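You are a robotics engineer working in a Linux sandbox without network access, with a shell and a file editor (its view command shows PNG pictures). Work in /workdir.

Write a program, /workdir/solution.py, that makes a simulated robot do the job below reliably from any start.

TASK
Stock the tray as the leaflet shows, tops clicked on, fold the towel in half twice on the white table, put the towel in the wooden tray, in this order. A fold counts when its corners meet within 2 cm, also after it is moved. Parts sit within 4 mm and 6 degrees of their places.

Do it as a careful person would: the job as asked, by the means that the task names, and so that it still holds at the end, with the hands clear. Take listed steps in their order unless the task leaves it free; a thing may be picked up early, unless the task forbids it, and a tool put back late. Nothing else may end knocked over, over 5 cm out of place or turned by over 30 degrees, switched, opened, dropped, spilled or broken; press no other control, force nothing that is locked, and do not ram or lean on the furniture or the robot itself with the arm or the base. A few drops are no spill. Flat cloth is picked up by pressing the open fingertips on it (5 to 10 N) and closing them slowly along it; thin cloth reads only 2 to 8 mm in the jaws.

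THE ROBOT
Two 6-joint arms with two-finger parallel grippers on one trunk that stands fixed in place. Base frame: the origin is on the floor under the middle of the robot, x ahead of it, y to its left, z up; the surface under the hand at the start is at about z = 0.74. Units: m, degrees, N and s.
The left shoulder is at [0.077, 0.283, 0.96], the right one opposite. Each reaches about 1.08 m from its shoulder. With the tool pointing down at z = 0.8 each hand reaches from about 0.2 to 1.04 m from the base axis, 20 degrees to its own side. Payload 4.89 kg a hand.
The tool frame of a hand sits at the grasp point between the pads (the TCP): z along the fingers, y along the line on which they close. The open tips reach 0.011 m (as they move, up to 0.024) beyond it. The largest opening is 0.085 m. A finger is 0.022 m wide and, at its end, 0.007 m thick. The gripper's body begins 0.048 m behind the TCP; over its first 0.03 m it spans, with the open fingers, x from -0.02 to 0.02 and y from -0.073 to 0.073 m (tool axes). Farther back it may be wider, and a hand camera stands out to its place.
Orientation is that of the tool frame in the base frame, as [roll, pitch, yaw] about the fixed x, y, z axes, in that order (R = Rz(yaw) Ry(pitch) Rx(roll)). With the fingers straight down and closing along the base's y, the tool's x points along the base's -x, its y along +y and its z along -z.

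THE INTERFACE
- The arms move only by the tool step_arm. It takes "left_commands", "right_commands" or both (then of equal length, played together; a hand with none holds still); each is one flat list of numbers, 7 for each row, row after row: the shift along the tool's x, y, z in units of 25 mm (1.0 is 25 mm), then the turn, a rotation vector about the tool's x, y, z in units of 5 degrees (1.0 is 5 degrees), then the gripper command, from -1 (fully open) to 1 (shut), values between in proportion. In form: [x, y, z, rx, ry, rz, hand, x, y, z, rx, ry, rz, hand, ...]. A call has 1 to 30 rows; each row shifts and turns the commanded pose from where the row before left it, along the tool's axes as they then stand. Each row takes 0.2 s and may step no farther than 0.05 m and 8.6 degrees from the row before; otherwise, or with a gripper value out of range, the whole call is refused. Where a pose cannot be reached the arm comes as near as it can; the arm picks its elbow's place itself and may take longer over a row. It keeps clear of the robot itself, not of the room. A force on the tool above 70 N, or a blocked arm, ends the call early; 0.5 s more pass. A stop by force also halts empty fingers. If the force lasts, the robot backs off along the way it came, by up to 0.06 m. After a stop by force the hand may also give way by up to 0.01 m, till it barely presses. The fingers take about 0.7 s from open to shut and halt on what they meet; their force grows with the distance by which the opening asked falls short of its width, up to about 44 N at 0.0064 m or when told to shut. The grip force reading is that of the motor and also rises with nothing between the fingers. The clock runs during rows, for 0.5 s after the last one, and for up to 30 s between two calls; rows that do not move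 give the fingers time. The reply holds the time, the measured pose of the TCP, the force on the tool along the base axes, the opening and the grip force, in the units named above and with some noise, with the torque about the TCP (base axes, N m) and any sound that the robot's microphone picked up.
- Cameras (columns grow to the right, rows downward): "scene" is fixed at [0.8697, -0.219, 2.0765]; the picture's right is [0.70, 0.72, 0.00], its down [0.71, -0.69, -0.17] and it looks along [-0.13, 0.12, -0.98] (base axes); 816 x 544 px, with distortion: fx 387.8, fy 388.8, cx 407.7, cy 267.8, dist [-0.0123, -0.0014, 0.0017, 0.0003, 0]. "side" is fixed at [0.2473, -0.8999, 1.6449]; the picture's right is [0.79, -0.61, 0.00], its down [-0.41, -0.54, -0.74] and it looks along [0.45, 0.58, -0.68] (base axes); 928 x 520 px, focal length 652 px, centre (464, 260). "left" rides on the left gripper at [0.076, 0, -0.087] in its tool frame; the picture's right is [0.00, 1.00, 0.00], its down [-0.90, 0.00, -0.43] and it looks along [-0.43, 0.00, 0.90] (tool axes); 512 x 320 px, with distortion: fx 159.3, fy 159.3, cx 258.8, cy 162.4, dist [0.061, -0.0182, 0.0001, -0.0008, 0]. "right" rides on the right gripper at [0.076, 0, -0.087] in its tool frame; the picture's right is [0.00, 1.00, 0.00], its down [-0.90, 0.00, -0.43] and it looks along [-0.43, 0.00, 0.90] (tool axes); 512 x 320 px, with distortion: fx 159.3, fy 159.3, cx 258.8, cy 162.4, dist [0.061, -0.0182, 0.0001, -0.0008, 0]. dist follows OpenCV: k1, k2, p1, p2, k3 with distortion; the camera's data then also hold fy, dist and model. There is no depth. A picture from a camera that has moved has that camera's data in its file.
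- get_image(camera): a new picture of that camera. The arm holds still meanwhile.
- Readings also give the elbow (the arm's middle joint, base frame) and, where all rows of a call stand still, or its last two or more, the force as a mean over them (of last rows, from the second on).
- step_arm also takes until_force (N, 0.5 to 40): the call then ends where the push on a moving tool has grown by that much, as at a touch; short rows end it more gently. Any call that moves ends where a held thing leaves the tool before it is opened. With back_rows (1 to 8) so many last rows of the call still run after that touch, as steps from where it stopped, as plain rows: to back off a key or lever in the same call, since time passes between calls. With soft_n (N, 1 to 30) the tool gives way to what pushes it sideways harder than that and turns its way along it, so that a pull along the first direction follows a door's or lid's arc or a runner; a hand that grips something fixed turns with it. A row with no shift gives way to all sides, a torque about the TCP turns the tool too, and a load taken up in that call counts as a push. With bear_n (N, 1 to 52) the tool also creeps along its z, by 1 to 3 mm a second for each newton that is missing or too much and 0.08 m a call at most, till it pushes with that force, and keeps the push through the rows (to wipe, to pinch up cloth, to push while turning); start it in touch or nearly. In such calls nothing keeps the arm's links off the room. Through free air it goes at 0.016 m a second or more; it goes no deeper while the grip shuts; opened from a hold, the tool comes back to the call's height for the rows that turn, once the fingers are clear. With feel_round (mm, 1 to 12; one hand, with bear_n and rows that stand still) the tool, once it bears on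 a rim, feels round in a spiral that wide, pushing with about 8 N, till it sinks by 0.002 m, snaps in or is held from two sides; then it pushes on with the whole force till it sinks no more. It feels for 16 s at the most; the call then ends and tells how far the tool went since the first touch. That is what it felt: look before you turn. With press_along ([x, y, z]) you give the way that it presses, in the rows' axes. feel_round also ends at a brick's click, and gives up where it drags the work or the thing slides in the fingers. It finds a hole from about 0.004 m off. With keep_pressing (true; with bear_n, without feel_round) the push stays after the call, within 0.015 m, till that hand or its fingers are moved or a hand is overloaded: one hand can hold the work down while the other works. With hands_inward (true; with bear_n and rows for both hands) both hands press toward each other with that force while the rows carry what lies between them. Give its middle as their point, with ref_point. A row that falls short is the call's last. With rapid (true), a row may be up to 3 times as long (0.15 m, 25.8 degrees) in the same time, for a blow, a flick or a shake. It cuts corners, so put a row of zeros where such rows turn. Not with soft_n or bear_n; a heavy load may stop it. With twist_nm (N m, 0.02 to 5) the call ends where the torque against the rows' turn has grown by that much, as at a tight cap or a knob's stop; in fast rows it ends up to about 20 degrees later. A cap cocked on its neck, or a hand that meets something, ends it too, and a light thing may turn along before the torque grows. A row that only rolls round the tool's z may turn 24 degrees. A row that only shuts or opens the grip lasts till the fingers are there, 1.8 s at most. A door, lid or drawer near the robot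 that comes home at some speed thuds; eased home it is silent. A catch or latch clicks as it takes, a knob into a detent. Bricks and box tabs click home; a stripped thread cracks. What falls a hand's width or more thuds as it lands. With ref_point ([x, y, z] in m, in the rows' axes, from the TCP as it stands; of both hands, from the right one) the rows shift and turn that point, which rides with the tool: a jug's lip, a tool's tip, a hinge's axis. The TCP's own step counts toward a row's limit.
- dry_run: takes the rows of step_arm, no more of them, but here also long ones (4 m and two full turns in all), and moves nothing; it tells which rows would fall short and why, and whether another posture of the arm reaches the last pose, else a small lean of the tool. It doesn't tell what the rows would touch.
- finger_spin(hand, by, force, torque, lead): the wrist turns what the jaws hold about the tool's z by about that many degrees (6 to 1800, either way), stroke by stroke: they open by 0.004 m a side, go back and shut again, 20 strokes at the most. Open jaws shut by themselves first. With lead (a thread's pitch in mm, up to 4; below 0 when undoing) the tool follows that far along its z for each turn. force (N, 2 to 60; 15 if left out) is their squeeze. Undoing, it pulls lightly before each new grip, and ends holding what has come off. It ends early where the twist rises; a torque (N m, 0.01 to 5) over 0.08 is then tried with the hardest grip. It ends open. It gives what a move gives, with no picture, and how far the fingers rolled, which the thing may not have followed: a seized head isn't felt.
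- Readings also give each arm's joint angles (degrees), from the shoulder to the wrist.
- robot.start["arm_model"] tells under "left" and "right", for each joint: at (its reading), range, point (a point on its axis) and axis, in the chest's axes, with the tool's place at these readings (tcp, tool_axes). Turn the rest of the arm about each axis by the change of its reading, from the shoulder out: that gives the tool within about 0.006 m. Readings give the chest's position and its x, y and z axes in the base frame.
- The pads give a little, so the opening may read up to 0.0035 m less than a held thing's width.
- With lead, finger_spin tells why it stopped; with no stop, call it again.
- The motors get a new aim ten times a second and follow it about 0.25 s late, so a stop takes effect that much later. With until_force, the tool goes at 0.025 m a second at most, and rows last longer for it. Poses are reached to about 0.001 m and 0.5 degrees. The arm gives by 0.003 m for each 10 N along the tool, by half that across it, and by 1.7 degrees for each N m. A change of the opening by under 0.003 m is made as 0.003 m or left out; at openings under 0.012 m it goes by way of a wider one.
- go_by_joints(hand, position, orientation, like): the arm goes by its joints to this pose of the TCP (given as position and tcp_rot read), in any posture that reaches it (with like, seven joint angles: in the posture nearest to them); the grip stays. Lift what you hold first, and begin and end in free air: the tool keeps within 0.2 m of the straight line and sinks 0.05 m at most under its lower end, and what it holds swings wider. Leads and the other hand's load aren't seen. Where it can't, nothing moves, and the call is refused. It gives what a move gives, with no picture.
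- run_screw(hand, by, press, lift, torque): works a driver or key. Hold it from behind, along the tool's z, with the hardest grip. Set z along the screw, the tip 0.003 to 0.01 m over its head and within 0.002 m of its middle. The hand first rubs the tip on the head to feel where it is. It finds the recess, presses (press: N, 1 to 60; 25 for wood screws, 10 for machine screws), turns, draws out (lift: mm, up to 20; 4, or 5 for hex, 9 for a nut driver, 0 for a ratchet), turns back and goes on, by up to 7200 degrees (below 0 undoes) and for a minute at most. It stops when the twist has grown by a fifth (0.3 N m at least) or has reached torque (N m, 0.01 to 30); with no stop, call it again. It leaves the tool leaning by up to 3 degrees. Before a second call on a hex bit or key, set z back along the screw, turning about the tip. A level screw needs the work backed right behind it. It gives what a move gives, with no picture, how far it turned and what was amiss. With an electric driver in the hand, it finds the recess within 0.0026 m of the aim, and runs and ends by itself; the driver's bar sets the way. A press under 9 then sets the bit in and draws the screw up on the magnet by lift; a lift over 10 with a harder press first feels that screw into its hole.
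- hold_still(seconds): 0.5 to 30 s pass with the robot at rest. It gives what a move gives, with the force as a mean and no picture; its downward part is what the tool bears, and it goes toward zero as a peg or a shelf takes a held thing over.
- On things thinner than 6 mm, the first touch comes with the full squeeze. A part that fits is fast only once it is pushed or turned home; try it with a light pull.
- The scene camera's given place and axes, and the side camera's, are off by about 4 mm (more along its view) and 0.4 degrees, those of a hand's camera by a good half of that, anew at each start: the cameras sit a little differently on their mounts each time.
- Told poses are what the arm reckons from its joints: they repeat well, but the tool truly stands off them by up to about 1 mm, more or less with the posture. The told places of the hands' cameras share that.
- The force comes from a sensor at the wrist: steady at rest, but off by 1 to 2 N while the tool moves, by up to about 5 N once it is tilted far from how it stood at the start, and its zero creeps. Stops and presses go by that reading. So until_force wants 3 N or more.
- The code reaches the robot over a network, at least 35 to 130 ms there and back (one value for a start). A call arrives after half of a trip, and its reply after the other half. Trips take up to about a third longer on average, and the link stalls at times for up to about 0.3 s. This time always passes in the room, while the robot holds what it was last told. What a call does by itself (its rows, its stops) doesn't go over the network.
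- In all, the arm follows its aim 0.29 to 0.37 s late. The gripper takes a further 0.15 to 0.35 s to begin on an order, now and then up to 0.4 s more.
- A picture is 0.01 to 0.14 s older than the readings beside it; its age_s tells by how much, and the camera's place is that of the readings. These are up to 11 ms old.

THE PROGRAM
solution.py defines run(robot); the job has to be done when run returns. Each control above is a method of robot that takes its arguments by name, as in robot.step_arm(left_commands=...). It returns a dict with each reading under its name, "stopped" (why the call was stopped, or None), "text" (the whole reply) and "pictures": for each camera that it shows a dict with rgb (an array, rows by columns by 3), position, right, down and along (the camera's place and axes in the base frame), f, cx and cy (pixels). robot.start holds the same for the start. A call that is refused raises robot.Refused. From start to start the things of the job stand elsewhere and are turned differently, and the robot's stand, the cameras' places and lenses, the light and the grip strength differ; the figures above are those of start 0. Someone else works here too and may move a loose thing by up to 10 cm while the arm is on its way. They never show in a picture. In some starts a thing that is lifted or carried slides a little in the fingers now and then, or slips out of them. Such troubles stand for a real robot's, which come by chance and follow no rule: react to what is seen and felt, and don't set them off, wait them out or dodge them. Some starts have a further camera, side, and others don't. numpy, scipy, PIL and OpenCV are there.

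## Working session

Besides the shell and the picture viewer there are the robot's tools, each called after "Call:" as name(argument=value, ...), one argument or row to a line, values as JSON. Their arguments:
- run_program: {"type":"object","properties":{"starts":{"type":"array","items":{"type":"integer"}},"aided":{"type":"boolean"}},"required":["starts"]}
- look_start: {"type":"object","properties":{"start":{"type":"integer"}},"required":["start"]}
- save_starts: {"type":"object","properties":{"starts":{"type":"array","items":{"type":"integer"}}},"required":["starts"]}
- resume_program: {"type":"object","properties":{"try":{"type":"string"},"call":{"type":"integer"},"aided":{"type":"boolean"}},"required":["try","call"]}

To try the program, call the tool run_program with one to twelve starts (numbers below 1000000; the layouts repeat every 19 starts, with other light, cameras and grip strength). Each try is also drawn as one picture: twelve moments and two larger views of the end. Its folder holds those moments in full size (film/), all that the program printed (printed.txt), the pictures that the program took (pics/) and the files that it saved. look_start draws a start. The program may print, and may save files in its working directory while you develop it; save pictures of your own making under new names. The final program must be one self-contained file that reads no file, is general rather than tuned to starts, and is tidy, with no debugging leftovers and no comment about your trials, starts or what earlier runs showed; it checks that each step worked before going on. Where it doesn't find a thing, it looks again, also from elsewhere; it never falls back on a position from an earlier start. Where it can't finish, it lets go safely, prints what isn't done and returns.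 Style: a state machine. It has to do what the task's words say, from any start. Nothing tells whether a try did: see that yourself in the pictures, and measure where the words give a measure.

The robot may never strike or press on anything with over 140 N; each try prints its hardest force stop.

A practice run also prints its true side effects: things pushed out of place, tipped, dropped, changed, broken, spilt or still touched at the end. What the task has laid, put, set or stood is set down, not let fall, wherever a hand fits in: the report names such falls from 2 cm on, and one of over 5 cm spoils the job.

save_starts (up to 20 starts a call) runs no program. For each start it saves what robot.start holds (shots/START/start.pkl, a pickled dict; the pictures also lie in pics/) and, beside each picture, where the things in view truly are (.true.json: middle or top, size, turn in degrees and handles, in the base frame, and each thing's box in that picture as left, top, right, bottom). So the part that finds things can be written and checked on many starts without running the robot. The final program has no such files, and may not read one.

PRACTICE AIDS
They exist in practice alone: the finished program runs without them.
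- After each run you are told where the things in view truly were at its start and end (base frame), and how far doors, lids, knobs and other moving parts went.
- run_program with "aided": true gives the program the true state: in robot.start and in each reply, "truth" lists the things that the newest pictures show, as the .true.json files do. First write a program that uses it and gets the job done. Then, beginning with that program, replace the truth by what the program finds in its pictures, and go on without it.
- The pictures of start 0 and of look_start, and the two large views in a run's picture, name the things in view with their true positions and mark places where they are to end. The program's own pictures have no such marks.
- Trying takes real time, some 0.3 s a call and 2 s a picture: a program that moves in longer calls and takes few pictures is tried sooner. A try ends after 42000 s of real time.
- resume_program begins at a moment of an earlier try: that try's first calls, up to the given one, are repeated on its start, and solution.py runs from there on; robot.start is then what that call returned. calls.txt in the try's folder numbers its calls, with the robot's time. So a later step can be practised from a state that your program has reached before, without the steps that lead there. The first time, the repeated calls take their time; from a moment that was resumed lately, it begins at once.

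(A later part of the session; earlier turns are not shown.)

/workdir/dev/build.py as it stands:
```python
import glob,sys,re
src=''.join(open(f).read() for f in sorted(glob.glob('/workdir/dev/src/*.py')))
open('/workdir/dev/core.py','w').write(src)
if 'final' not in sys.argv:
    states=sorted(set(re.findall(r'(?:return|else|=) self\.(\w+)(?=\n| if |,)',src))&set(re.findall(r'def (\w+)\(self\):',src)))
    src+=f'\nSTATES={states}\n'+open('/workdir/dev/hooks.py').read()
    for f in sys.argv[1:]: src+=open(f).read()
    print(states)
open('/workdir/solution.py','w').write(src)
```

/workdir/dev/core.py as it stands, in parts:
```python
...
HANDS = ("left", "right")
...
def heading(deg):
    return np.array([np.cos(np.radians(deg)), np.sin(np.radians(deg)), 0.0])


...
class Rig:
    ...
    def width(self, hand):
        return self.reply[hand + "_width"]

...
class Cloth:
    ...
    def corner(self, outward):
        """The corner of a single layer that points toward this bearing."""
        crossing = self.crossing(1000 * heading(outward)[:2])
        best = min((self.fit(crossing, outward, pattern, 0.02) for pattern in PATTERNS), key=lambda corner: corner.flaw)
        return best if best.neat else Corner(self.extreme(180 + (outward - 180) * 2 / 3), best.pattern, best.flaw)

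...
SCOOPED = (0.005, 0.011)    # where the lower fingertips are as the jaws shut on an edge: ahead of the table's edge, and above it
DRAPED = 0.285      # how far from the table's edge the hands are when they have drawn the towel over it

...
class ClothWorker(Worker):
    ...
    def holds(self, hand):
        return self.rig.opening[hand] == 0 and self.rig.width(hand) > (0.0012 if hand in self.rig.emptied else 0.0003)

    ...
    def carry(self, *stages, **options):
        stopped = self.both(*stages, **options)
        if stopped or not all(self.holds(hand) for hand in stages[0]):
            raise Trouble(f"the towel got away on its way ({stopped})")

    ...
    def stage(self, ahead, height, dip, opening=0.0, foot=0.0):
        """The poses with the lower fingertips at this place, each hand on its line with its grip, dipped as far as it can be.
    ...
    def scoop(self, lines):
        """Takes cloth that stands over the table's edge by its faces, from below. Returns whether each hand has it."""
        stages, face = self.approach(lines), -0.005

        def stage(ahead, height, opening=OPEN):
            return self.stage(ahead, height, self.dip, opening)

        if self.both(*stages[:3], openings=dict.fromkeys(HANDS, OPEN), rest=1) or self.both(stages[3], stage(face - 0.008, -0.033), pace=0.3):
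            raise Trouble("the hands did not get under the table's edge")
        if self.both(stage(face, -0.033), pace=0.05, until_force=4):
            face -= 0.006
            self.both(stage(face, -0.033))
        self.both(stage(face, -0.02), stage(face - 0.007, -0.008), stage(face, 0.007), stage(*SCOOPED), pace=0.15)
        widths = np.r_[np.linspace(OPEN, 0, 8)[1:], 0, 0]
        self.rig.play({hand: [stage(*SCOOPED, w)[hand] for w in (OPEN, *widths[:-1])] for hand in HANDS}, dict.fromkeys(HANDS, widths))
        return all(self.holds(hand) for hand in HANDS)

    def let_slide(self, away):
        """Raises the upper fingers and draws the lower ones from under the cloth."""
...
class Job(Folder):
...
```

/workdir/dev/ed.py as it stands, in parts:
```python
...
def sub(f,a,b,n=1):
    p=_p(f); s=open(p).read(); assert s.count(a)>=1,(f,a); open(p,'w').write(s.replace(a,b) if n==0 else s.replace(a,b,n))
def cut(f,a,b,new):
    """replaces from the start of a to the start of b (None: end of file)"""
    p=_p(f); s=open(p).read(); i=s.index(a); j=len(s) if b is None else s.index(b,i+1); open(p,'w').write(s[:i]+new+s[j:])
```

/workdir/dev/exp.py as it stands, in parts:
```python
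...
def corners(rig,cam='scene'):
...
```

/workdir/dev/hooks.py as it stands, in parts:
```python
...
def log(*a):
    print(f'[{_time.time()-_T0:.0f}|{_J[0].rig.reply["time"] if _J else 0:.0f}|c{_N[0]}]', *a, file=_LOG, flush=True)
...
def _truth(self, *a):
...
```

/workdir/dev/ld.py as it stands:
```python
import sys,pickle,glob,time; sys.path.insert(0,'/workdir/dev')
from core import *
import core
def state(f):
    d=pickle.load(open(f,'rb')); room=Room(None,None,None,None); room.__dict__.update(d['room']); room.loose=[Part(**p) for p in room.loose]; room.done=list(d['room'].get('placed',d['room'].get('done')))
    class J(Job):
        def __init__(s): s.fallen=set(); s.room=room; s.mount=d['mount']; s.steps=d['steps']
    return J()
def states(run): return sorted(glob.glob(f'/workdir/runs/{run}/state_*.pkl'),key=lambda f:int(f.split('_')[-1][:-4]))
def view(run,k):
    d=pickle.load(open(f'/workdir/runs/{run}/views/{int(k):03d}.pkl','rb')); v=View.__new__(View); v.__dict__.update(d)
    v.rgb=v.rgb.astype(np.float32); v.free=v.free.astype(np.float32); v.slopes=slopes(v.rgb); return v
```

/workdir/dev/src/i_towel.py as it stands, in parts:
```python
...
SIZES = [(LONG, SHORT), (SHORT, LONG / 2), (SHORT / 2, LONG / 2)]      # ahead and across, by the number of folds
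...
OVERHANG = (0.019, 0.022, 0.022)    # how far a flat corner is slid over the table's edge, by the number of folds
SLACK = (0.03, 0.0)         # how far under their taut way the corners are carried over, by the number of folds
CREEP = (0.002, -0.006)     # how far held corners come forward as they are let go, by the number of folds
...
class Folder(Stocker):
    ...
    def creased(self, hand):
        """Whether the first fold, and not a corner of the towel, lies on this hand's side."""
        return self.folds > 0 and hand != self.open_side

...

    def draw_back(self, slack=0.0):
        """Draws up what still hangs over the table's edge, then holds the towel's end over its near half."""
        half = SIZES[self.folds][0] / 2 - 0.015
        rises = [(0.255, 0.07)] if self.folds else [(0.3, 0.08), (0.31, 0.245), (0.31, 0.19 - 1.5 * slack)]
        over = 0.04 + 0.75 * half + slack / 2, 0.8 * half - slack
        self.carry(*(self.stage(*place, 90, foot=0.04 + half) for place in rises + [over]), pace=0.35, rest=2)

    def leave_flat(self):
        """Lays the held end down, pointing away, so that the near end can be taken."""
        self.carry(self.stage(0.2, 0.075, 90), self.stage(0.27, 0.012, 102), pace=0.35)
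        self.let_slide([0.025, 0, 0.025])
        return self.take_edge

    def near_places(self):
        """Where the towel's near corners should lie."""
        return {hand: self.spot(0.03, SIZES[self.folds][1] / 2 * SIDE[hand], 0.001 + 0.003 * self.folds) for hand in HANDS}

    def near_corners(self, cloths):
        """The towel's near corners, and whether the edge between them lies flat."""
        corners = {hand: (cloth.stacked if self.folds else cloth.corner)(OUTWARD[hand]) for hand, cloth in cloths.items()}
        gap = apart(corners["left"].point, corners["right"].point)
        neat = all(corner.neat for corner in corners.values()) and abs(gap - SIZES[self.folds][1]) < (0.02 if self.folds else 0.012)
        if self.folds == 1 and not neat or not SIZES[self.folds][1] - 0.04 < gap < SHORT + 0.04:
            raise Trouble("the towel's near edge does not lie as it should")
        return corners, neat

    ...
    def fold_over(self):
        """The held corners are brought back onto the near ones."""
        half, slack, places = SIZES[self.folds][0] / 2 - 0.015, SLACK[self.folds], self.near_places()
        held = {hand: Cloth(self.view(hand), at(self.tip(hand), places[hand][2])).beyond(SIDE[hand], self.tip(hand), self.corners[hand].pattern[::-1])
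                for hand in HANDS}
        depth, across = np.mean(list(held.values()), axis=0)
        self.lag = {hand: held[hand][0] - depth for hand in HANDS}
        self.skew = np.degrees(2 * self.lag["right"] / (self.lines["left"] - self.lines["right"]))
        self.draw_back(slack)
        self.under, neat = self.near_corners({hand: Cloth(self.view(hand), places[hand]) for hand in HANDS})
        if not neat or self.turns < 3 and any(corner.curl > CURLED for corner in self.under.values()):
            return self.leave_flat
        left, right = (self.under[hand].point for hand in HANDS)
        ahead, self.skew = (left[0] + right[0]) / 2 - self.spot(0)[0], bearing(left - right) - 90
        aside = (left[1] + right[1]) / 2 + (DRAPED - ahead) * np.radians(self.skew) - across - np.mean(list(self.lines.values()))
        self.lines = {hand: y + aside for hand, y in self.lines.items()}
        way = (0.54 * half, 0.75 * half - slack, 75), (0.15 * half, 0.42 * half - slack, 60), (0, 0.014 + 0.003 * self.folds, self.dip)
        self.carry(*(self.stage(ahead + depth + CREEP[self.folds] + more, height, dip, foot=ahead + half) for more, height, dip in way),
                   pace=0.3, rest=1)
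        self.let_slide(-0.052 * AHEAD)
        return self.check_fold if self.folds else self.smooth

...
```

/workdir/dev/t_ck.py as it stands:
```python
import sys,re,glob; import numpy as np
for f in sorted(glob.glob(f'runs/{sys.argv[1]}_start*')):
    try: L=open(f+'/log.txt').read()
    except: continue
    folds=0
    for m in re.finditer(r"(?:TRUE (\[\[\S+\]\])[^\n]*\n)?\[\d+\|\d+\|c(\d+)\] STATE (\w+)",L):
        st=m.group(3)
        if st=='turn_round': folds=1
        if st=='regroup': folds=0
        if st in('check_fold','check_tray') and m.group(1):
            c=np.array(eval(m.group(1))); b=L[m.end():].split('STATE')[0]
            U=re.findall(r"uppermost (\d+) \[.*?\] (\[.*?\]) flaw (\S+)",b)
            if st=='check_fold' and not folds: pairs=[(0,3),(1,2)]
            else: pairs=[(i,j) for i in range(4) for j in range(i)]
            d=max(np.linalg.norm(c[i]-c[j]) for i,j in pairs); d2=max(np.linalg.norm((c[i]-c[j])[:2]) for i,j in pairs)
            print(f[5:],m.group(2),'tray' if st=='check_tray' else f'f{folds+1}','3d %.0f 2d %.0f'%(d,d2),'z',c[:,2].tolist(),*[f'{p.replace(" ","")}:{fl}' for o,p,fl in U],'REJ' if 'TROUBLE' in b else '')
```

```bash
cd /workdir && sed -i "s/T=re.findall(r'TRUE (\\\\\[\\\\\[\\\\S+)',b)/T=[m.group(1)]*bool(m.group(1))+re.findall(r'TRUE (\\\\[\\\\[\\\\S+)',b)/" dev/t_gap.py && grep -n "T=" dev/t_gap.py; python dev/t_gap.py 026 027 028; python dev/t_ck.py 029 | grep -v f1 | cut -c1-150
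```

```text
10:            T=[m.group(1)]*bool(m.group(1))+re.findall(r'TRUE (\[\[\S+)',b)
026_start38 498 f1 [[2, -4], [2, -4]] true 10 | f2 open l [[1, -8], [1, -4]] true 21 | tray true 17 
026_start40 535 f1 [[1, 0], [2, -4]] true 7 | f2 open l [[1, 2], [-3, 1]] true 8 | tray true 8 
026_start41 489 f1 [[6, 0], [5, 0]] true 14 | f2 open l [[1, 0], [2, 2]] true 13 | tray true 12 
026_start42 565 f1 [[5, 2], [1, -1]] true 2 | f2 open l [[-3, 0], [2, -5]] true 6 | tray true 8 
026_start45 548 f1 [[-2, 4], [3, -1]] true 5 | f2 open l [[-2, 8], [-1, -1]] true 19 | tray true 20 
026_start47 665 f1 [[5, 2], [5, -4]] true 7 | f2 open l [[0, 0], [-1, 6]] true 12 | tray true 14 
026_start48 422 f1 [[-2, 0], [2, 0]] true 8 | f2 open l [[1, 1], [2, -1]] true 13 | tray true 14 
026_start49 704 f1 [[2, 2], [1, -4]] true 13 | f2 open l [[8, 1], [2, 5]] true 8 | tray true 12 
027_start42 869 f1 [[5, 3], [1, 1]] true 9 | f2 open l [[4, 1], [-2, 6]] true 14 | tray true 17 
027_start43 790 f1 [[5, -4], [3, -2]] true 9 | f2 open l [[5, -1], [0, 1]] true 10 | tray true 10 
027_start44 874 f1 [[1, -1], [4, -4]] true 10 | f2 open l [[0, -2], [5, 7]] true 8 | tray true 10 
027_start46 859 f1 [[6, 1], [5, -5]] true 6 | f2 open l [[1, 5], [2, 1]] true 5 | tray true 5 
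027_start54 870 f1 [[2, -2], [5, 0]] true 27 | f2 open l [[-1, 0], [2, 4]] true 27 | tray true 32 
027_start56 852 f1 [[0, -4], [0, -3]] true 13 | f2 open l [[4, 2], [-3, 0]] true 22 | tray true 25 REJ
028_start57 791 f1 [[1, 2], [-2, -1]] true 5 | f2 open l [[2, 0], [3, -2]] true 10 | tray true 6 
028_start58 408 f1 [[3, 6], [-1, -1]] true 4 | f2 open l [[3, 2], [-2, -1]] true 6 | tray true 8 
028_start59 614 f1 [[-1, 1], [3, -6]] true 13 | f2 open l [[1, 0], [-1, 3]] true 13 | tray true 18 
028_start60 496 f1 [[0, 2], [3, 0]] true 4 | f2 open l [[5, 1], [4, 3]] true 9 | tray true 13 
028_start60 689 f1 [[6, 0], [0, -1]] true 4 | f2 open l [[1, -1], [3, -1]] true 8 | tray true 9 
028_start61 496 f1 [[-2, -1], [4, -2]] true 7 | f2 open l [[0, 2], [-2, 4]] true 9 | tray true 11 
028_start61 760 f1 [[2, 1], [0, 1]] true 12 | f2 open l [[6, 2], [2, 4]] true 23 | tray true 24 
028_start62 421 f1 [[4, -1], [2, -2]] true 10 | f2 open l [[-1, -1], [2, -3]] true 12 REJ
028_start63 393 f1 [[5, 1], [-1, -3]] true 4 | f2 open l [[2, 1], [1, 2]] true 6 | tray true 11 
028_start64 423 f1 [[0, 1], [5, -1]] true 14 | f2 open l [[5, 3], [6, -3]] true 30 | tray true 31 
028_start66 600 f1 [[-3, 0], [6, 0]] true 6 | f2 open l [[1, 0], [1, 4]] true 9 | tray true 14 
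028_start70 501 f1 [[3, 3], [3, -1]] true 22 | f2 open l [[0, -3], [4, 2]] true 26 | tray true 19 
028_start73 622 f1 [[3, 2], [3, -1]] true 10 | f2 open l [[6, 2], [2, 4]] true 25 | tray true 29 
029_start68 619 f2 3d 6 2d 5 z [5, 1, 2, 3] [35,58]:0 [57,39]:0 
029_start68 646 tray 3d 7 2d 5 z [13, 7, 9, 10] [35,58]:0 [57,39]:0 
029_start69 761 f2 3d 9 2d 5 z [9, 1, 2, 7] [40,58]:0 [59,34]:0 
029_start71 488 f2 3d 8 2d 7 z [6, 2, 3, 5] [33,59]:0 [59,39]:0 
029_start71 515 tray 3d 11 2d 10 z [12, 8, 10, 11] [33,59]:0 [59,39]:0 
029_start72 586 f2 3d 11 2d 7 z [11, 2, 3, 6] [37,58]:20 [58,36]:0 
029_start72 613 tray 3d 15 2d 7 z [21, 8, 10, 12] [37,58]:8 [58,36]:0 
029_start74 527 f2 3d 10 2d 9 z [7, 1, 3, 4] [40,60]:0 [61,36]:42 
029_start74 556 tray 3d 11 2d 9 z [13, 7, 8, 10] [40,60]:0 [61,36]:37 
029_start74 892 f2 3d 7 2d 7 z [2, 4, 5, 1] [56,40]:0 [40,17]:0 
029_start77 828 f2 3d 13 2d 13 z [6, 7, 7, 1] [22,41]:53 [41,52]:0 
029_start77 862 tray 3d 10 2d 9 z [15, 16, 16, 7] [22,41]:58 [41,52]:0 
029_start79 635 f2 3d 10 2d 10 z [3, 5, 6, 1] [28,40]:28 [40,46]:29 REJ
029_start81 456 f2 3d 7 2d 4 z [6, 1, 3, 4] [35,59]:3 [59,39]:0 
029_start81 483 tray 3d 8 2d 6 z [12, 7, 9, 11] [35,59]:0 [59,39]:0 
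029_start83 524 f2 3d 16 2d 14 z [2, 7, 8, 1] [20,40]:6 [41,53]:0 
029_start83 558 tray 3d 13 2d 11 z [9, 14, 15, 7] [20,40]:64 [41,53]:0 
029_start84 564 f2 3d 17 2d 16 z [3, 4, 8, 1] [24,39]:25 [40,50]:0 
029_start84 592 tray 3d 12 2d 12 z [9, 10, 12, 7] [24,39]:39 [40,50]:0 
```

```bash
cd /workdir && python - <<'E'
import sys; sys.path.insert(0,'dev'); from ed import *
import shutil; shutil.copytree('dev/src','dev/src_old13')
sub('i_towel','SLACK = (0.03, 0.0)         # how far under their taut way the corners are carried over, by the number of folds',
 'SLACK = (0.02, 0.004)       # how slack the cloth is kept while its end is carried over, by the number of folds')
cut('i_towel','    def draw_back(self, slack=0.0):','    def leave_flat(self):','''    def arc(self, fold, depth, steps):
        """The stages in which the towel's end, held so deep, turns about a fold so far ahead. steps: the cloth's slopes and the hands' dips."""
        reach = SIZES[self.folds][0] / 2 - depth - SLACK[self.folds]
        return [self.stage(fold - reach * heading(slope)[0], reach * heading(slope)[1], dip, foot=fold - 0.015) for slope, dip in steps]

    def draw_back(self, depth=0.015):
        """Draws up what still hangs over the table's edge, then holds the towel's end over its near half."""
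        fold = (0.152 if self.folds else 0.26) + 0.75 * depth
        rises, steps = ([(0.255, 0.07)], [(72, 90)]) if self.folds else ([(0.3, 0.08), (0.31, 0.245)], [(100, 90), (63, 90)])
        self.carry(*(self.stage(*place, 90, foot=fold - 0.025) for place in rises), *self.arc(fold, depth, steps), pace=0.35, rest=2)

''')
sub('i_towel','        half, slack, places = SIZES[self.folds][0] / 2 - 0.015, SLACK[self.folds], self.near_places()\n','        half, places = SIZES[self.folds][0] / 2, self.near_places()\n')
sub('i_towel','self.draw_back(slack)','self.draw_back(depth)')
cut('i_towel','        way = (0.54 * half','        self.let_slide(-0.052','''        self.carry(*self.arc(ahead + half, depth, [(55, 76), (38, 66), (22, 58)]),
                   self.stage(ahead + depth + CREEP[self.folds], 0.014 + 0.003 * self.folds, self.dip, foot=ahead + half), pace=0.3, rest=1)
''')
sub('i_towel','''        neat = all(corner.neat for corner in corners.values()) and abs(gap - SIZES[self.folds][1]) < (0.02 if self.folds else 0.012)
''','''        neat = all(corner.neat or self.creased(hand) for hand, corner in corners.items())
        neat &= abs(gap - SIZES[self.folds][1]) < (0.02 if self.folds else 0.012)
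''')
sub('g_clothworker','''        return all(self.holds(hand) for hand in HANDS)

    def let_slide''','''        return all(self.rig.width(hand) > FIRM for hand in HANDS)

    def let_slide''')
sub('g_clothworker','(0.0012 if hand in self.rig.emptied else 0.0003)','(FIRM if hand in self.rig.emptied else 0.0003)')
sub('g_clothworker','DRAPED = 0.285 ','FIRM = 0.0012       # the least opening of jaws that have a firm hold of the cloth\nDRAPED = 0.285 ')
E
cat dev/ed.py; sed -n '/def arc/,/def leave_flat/p;/def fold_over/,/def smooth/p' dev/src/i_towel.py; python dev/flow.py 029 | cut -c1-900
```

```text
def _p(f): return '/workdir/dev/src/'+(f if f.endswith('.py') else f+'.py')
def sub(f,a,b,n=1):
    p=_p(f); s=open(p).read(); assert s.count(a)>=1,(f,a); open(p,'w').write(s.replace(a,b) if n==0 else s.replace(a,b,n))
def cut(f,a,b,new):
    """replaces from the start of a to the start of b (None: end of file)"""
    p=_p(f); s=open(p).read(); i=s.index(a); j=len(s) if b is None else s.index(b,i+1); open(p,'w').write(s[:i]+new+s[j:])
    def arc(self, fold, depth, steps):
        """The stages in which the towel's end, held so deep, turns about a fold so far ahead. steps: the cloth's slopes and the hands' dips."""
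        reach = SIZES[self.folds][0] / 2 - depth - SLACK[self.folds]
        return [self.stage(fold - reach * heading(slope)[0], reach * heading(slope)[1], dip, foot=fold - 0.015) for slope, dip in steps]

    def draw_back(self, depth=0.015):
        """Draws up what still hangs over the table's edge, then holds the towel's end over its near half."""
        fold = (0.152 if self.folds else 0.26) + 0.75 * depth
        rises, steps = ([(0.255, 0.07)], [(72, 90)]) if self.folds else ([(0.3, 0.08), (0.31, 0.245)], [(100, 90), (63, 90)])
        self.carry(*(self.stage(*place, 90, foot=fold - 0.025) for place in rises), *self.arc(fold, depth, steps), pace=0.35, rest=2)

    def leave_flat(self):
    def fold_over(self):
        """The held corners are brought back onto the near ones."""
        half, places = SIZES[self.folds][0] / 2, self.near_places()
        held = {hand: Cloth(self.view(hand), at(self.tip(hand), places[hand][2])).beyond(SIDE[hand], self.tip(hand), self.corners[hand].pattern[::-1])
                for hand in HANDS}
        depth, across = np.mean(list(held.values()), axis=0)
        self.lag = {hand: held[hand][0] - depth for hand in HANDS}
        self.skew = np.degrees(2 * self.lag["right"] / (self.lines["left"] - self.lines["right"]))
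        self.draw_back(depth)
        self.under, neat = self.near_corners({hand: Cloth(self.view(hand), places[hand]) for hand in HANDS})
        if not neat or self.turns < 3 and any(corner.curl > CURLED for corner in self.under.values()):
            return self.leave_flat
        left, right = (self.under[hand].point for hand in HANDS)
        ahead, self.skew = (left[0] + right[0]) / 2 - self.spot(0)[0], bearing(left - right) - 90
        aside = (left[1] + right[1]) / 2 + (DRAPED - ahead) * np.radians(self.skew) - across - np.mean(list(self.lines.values()))
        self.lines = {hand: y + aside for hand, y in self.lines.items()}
        self.carry(*self.arc(ahead + half, depth, [(55, 76), (38, 66), (22, 58)]),
                   self.stage(ahead + depth + CREEP[self.folds], 0.014 + 0.003 * self.folds, self.dip, foot=ahead + half), pace=0.3, rest=1)
        self.let_slide(-0.052 * AHEAD)
        return self.check_fold if self.folds else self.smooth

    def smooth(self):
start67  G321 htshtshtsht D389 sht D408 F414 S424 L434 E438 O455 FOLD462 ck !meet !meet | G482 htsht D519 F525 S535 L555 E559 O576 L584 E588 O605 FOLD612 ck !meet !meet | G636 htsht D674 F680 S690 !away !away !away |ht D717 F723 S733 L743 E747 O771 FOLD778 ck TURN802 E807 
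start68  G288 htsht D327 F333 S343 !tuck !tuck |ht D378 F384 S394 L404 E408 O432 FOLD439 ck !meet !meet | G463 htsht D500 F506 S516 L526 E530 O554 FOLD561 ck TURN581 E586 O603 FOLD610 ck E623 STOW640 ct646 | G660 htshtsht D712 F718 S728 L748 E752 O776 L784 E788 O805 FOLD812 ck !meet !meet | G832 ht
start69  G281 htsht D319 F325 S335 L345 E349 O380 FOLD387 ck TURN407 E412 O429 FOLD436 !edge !edge | G449 hts!away |httts!away |httshtshtshtsht!nocorner !nocorner | G601 hts!away |ht D638 F644 S654 L664 E668 O692 FOLD699 ck TURN723 E728 O745 FOLD752 ck E765 STOW782 
start71  G321 htsht D359 F365 S375 L395 E399 O423 FOLD430 ck TURN450 E455 O472 FOLD479 ck E492 STOW509 ct515 | G529 htsht D567 F573 S583 !short !short |ht D611 F617 S627 L637 E641 O658 FOLD665 ck !meet !meet | G685 htshtshtttt!nocorner !nocorner | G760 htsht D798 F804 S819 !short !short |ht D847 
start72  G310 htsht D348 F354 S364 L374 E378 O402 FOLD409 ck !meet !meet | G429 htsht D467 F473 S483 L493 E497 O521 FOLD528 ck TURN548 E553 O570 FOLD577 ck E590 STOW607 ct613 | G627 htshtsht D679 F685 S695 !tuck !tuck |ht D730 !away !away |htshtsht D775 F781 S791 L801 E805 
start74  G303 htsht D340 F346 S356 L366 E370 O396 !away !away |ht D411 F417 S427 L437 E441 O460 FOLD467 ck TURN487 E492 O511 FOLD518 ck E531 STOW550 ct556 | G570 htsht D607 F613 S623 !tuck !tuck |ht D658 !away !away |ht D673 F679 S689 L699 E703 E731 O750 !away !away |ht D765 F771 S781 L791 E795 O821 FOLD828 ck TURN852 E857 O876 FOLD883 ck E896 STOW915 
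start75  G329 htsht D368 F374 S384 L394 E398 O429 L437 E441 O458 FOLD465 ck !meet !meet | G485 htsht D523 F529 S539 L549 E553 O570 FOLD577 !edge !edge |ht D597 F603 S613 !tuck !tuck |ht D648 !away !away |ht D663 F669 S679 L689 E693 O717 FOLD724 ck !meet !meet | G744 htsht D781 F787 S797 !tuck !tuck |ht D832 shts
start77  G350 htsht D388 F394 S404 L414 E418 O442 FOLD449 ck !meet !meet | G469 htsht D506 F512 S522 L532 E536 O553 FOLD560 ck !meet !meet | G580 htshtshtsht D647 F653 S663 L673 E677 O701 !away !away |ht D716 F722 S732 L742 E746 O763 FOLD770 ck TURN790 E795 O812 FOLD819 ck E832 STOW856 ct862 FIN876 
start79  G273 htshtsht D327 F333 S343 L363 E367 O384 FOLD391 ck TURN411 E416 O433 FOLD440 !edge !edge | G454 htshtsht D506 F512 S522 L542 E546 O570 FOLD577 ck TURN597 E602 O619 FOLD626 ck !meet !meet | G639 htshtsht D691 F697 S707 L717 E721 O738 FOLD745 ck !meet !meet | G765 htshtshtsh
start81  G285 htshtsht D337 F343 S353 L363 E367 O391 FOLD398 ck TURN418 E423 O440 FOLD447 ck E460 STOW477 ct483 | G497 httshtshtshtsht!nocorner !nocorner | G588 htsht D626 F632 S642 !short !short |ht D670 F676 S686 !away !away !away |ht D703 F709 S719 L739 E743 O767 
start83  G363 htsht D401 F407 S417 L427 E431 O455 FOLD462 ck TURN486 E491 O508 FOLD515 ck E528 STOW552 ct558 | G572 htshtsht D624 F630 S640 L650 E654 O678 FOLD685 ck !meet !meet | G709 htsht D747 F753 S763 L783 E787 O811 L819 E823 !edge !edge | G827 httsht
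start84  G303 htshtsht D355 F361 S371 !tuck !tuck |ht D406 F412 S422 !away !away !away |ht D439 F445 S455 L475 E479 O498 FOLD505 ck TURN525 E530 O548 FOLD555 ck E568 STOW586 ct592 | G606 htshtshtshtshtsht!nocorner !nocorner | G698 htshtsht D752 F758 S768 L778 
```

```bash
cd /workdir && cat > dev/r.py <<'E'
PATIENCE = 24; _LIMIT[0] = 8000
_check_tray = Job.check_tray
def check_tray(self):
    try: following = _check_tray(self)
    finally: _truth(self)
    print('whole job done at', round(self.rig.reply['time']))
    if _time.time() - _T0 > 6400: return following
    log('STATE regroup'); self.folds = 0
    return self.gather
Job.check_tray = check_tray
E
python dev/build.py dev/r.py && head -30 dev/mock.py && timeout 500 python dev/mock.py 2>&1 | tail -20
```

```text
['calibrate', 'check', 'check_fold', 'check_tray', 'choose', 'drag', 'fetch', 'finish', 'fit', 'fold_over', 'gather', 'hand_over', 'hang', 'lay_diagonal', 'lay_out', 'leave_flat', 'make_room', 'overview', 'pick', 'recover', 'regroup', 'smooth', 'spread', 'stocked', 'stow', 'survey', 'swap', 'take_edge', 'take_flap', 'take_tip', 'turn_over', 'turn_round', 'uncover']
"""kinematic check of the towel states in all layouts"""
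import sys,glob,json,collections; sys.path.insert(0,'/workdir/dev')
from ld import *
from t_face import joints
def layout(i):
    T={t['name']+str('top' in t):t for f in glob.glob(f'/workdir/shots/{i}/pics/*.true.json') for t in json.load(open(f))['things']}
    x0,y0=T['white tableTrue']['top'][:2]; l=T.get('leafletFalse',{'centre':[x0+.123,y0-.105],'yaw':-90})
    room=Room(np.array([x0,y0]),np.array([x0-.165,y0-.295,0]),np.array([x0-.25,y0+.415,0]),np.array([*l['centre'][:2],l['yaw']+90]))
    room.done=list(STEPS)
    return room
REC=collections.defaultdict(list)
class MRig(Rig):
    def __init__(s,job): s.job=job; s.P=dict(PARKED); s.opening=dict.fromkeys(HANDS,OPEN); s.clicks=0; s.emptied=set()
    def pose(s,h): return s.P[h]
    def reaches(s,stages): return all(posture(h,p,16,157) for st in stages for h,p in st.items()) and (s.job.dip>50 or s.job.room.table[0]>.8)
    def width(s,h): return max(s.opening[h],.002)
    def play(s,paths,openings=None,**o):
        n=len(next(iter(paths.values()))); job=s.job
        for k in range(n):
            prev=dict(s.P)
            for h in paths: s.P[h]=paths[h][k]; s.opening[h]=float(np.broadcast_to((openings or {}).get(h,s.opening[h]),n)[k])
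            S={h:np.vstack([arms(h,s.P[h]),carried(hand_spheres(s.opening[h]),s.P[h])]) for h in HANDS}
            d=between(S['left'],S['right'])
            for h in paths:
                j=joints(h,s.P[h]); j0=joints(h,prev[h]); sp=S[h]; e=job.room.table[0]-.35
                posts=job.room.posts()
                tr=job.room.tray; pts=sp[:,:3]
                g=job.room.fixed_gap(pts)
                things=(np.minimum(g,post_gap(pts,posts))-sp[:,3]).min()
                body=np.r_[0:len(sp)-len(hand_spheres(0)),len(sp)-len(hand_spheres(0))+18:len(sp)]
leave_flat   l sh 16@8    el 21@7   124@8   nod 84@7   142@8   j5 101@3  105@3   roll 32@3     54@16   d 492@8   things 91@7    table 37@8    arms 152@16  step 9@7
leave_flat   r sh 22@0    el 23@7   119@0   nod 89@7   143@0   j5 74@16  79@1    roll -45@3    -25@16  d 524@0   things 52@3    table 37@0    arms 152@16  step 7@7
take_edge    l sh -6@8    el 15@7   157@8   nod 78@7   243@8   j5 74@8   106@1   roll -71@3    91@1    d 275@8   things 93@0    table 22@0    arms 60@3    step 34@8
take_edge    r sh 1@0     el 10@7   151@3   nod 79@7   234@3   j5 75@1   115@8   roll -81@18   79@16   d 309@3   things 49@3    table 22@0    arms 60@3    step 27@3
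lay_out      l sh -24@8   el 51@7   157@8   nod 72@8   222@8   j5 76@8   106@1   roll 63@3     93@1    d 283@8   things 49@3    table 45@0    arms 78@8    step 18@16
lay_out      r sh -19@0   el 47@7   151@3   nod 74@16  215@0   j5 75@0   112@8   roll -85@3    -49@8   d 319@3   things 9@3     table 45@0    arms 78@8    step 15@3
fold_over    l sh 9@8     el 38@7   157@8   nod 93@18  235@8   j5 77@8   108@1   roll 66@3     93@1    d 274@8   things 82@1    table 24@1    arms 108@8   step 8@0
fold_over    r sh 12@0    el 34@1   150@0   nod 93@16  226@0   j5 75@0   114@8   roll -86@18   -53@8   d 315@0   things 10@1    table 24@1    arms 108@8   step 8@0
smooth       l sh 8@8     el 94@7   155@0   nod 128@7  218@0   j5 77@8   108@1   roll 70@3     132@1   d 289@0   things 122@0   table 40@0    arms 98@0    step 15@0
smooth       r sh 12@0    el 89@1   151@0   nod 126@1  214@0   j5 80@18  114@8   roll -123@18  -53@8   d 315@0   things 79@3    table 40@0    arms 98@0    step 13@0
check_fold   l sh -2@8    el 85@7   158@8   nod 113@7  219@8   j5 80@3   104@1   roll -17@3    132@1   d 274@8   things 105@3   table 85@1    arms 114@7   step 17@8
check_fold   r sh 5@0     el 82@1   148@3   nod 112@1  211@3   j5 85@18  103@1   roll -123@18  25@16   d 333@3   things 89@3    table 85@1    arms 114@7   step 12@3
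turn_round   l sh 2@8     el 29@7   139@8   nod 95@7   172@8   j5 91@3   102@0   roll -71@3    44@1    d 411@8   things 76@7    table 25@0    arms 165@7   step 9@0
turn_round   r sh 8@0     el 21@7   131@0   nod 91@7   169@0   j5 78@0   89@0    roll -37@18   79@16   d 459@0   things 52@0    table 25@0    arms 165@7   step 9@0
stow         l sh 3@8     el 32@7   157@8   nod 116@3  229@8   j5 67@18  105@1   roll 42@0     89@1    d 279@8   things 6@1     table 40@0    arms 103@3   step 10@8
stow         r sh 0@0     el 78@1   157@8   nod 127@3  220@3   j5 50@18  99@8    roll -136@0   -55@16  d 297@8   things 6@1     table 40@0    arms 103@3   step 8@3
check_tray   l sh -31@0   el 53@18  122@8   nod 80@0   169@16  j5 78@0   90@0    roll 4@3      56@1    d 300@0   things 9@3     table 73@0    arms 103@3   step 10@0
check_tray   r sh -14@8   el 77@7   156@8   nod 110@7  183@16  j5 61@0   91@1    roll -136@0   2@1     d 297@8   things 23@1    table 73@0    arms 103@3   step 13@0
finish       l sh -31@0   el 111@0  111@0   nod 80@0   80@0    j5 90@0   90@0    roll 17@0     17@0    d 300@0   things 9@3     table 434@0   arms 486@0   step 0@0
finish       r sh -29@0   el 83@7   116@0   nod 81@0   117@8   j5 90@0   90@0    roll -20@0    2@1     d 310@0   things 131@8   table 243@7   arms 486@0   step 7@0
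```

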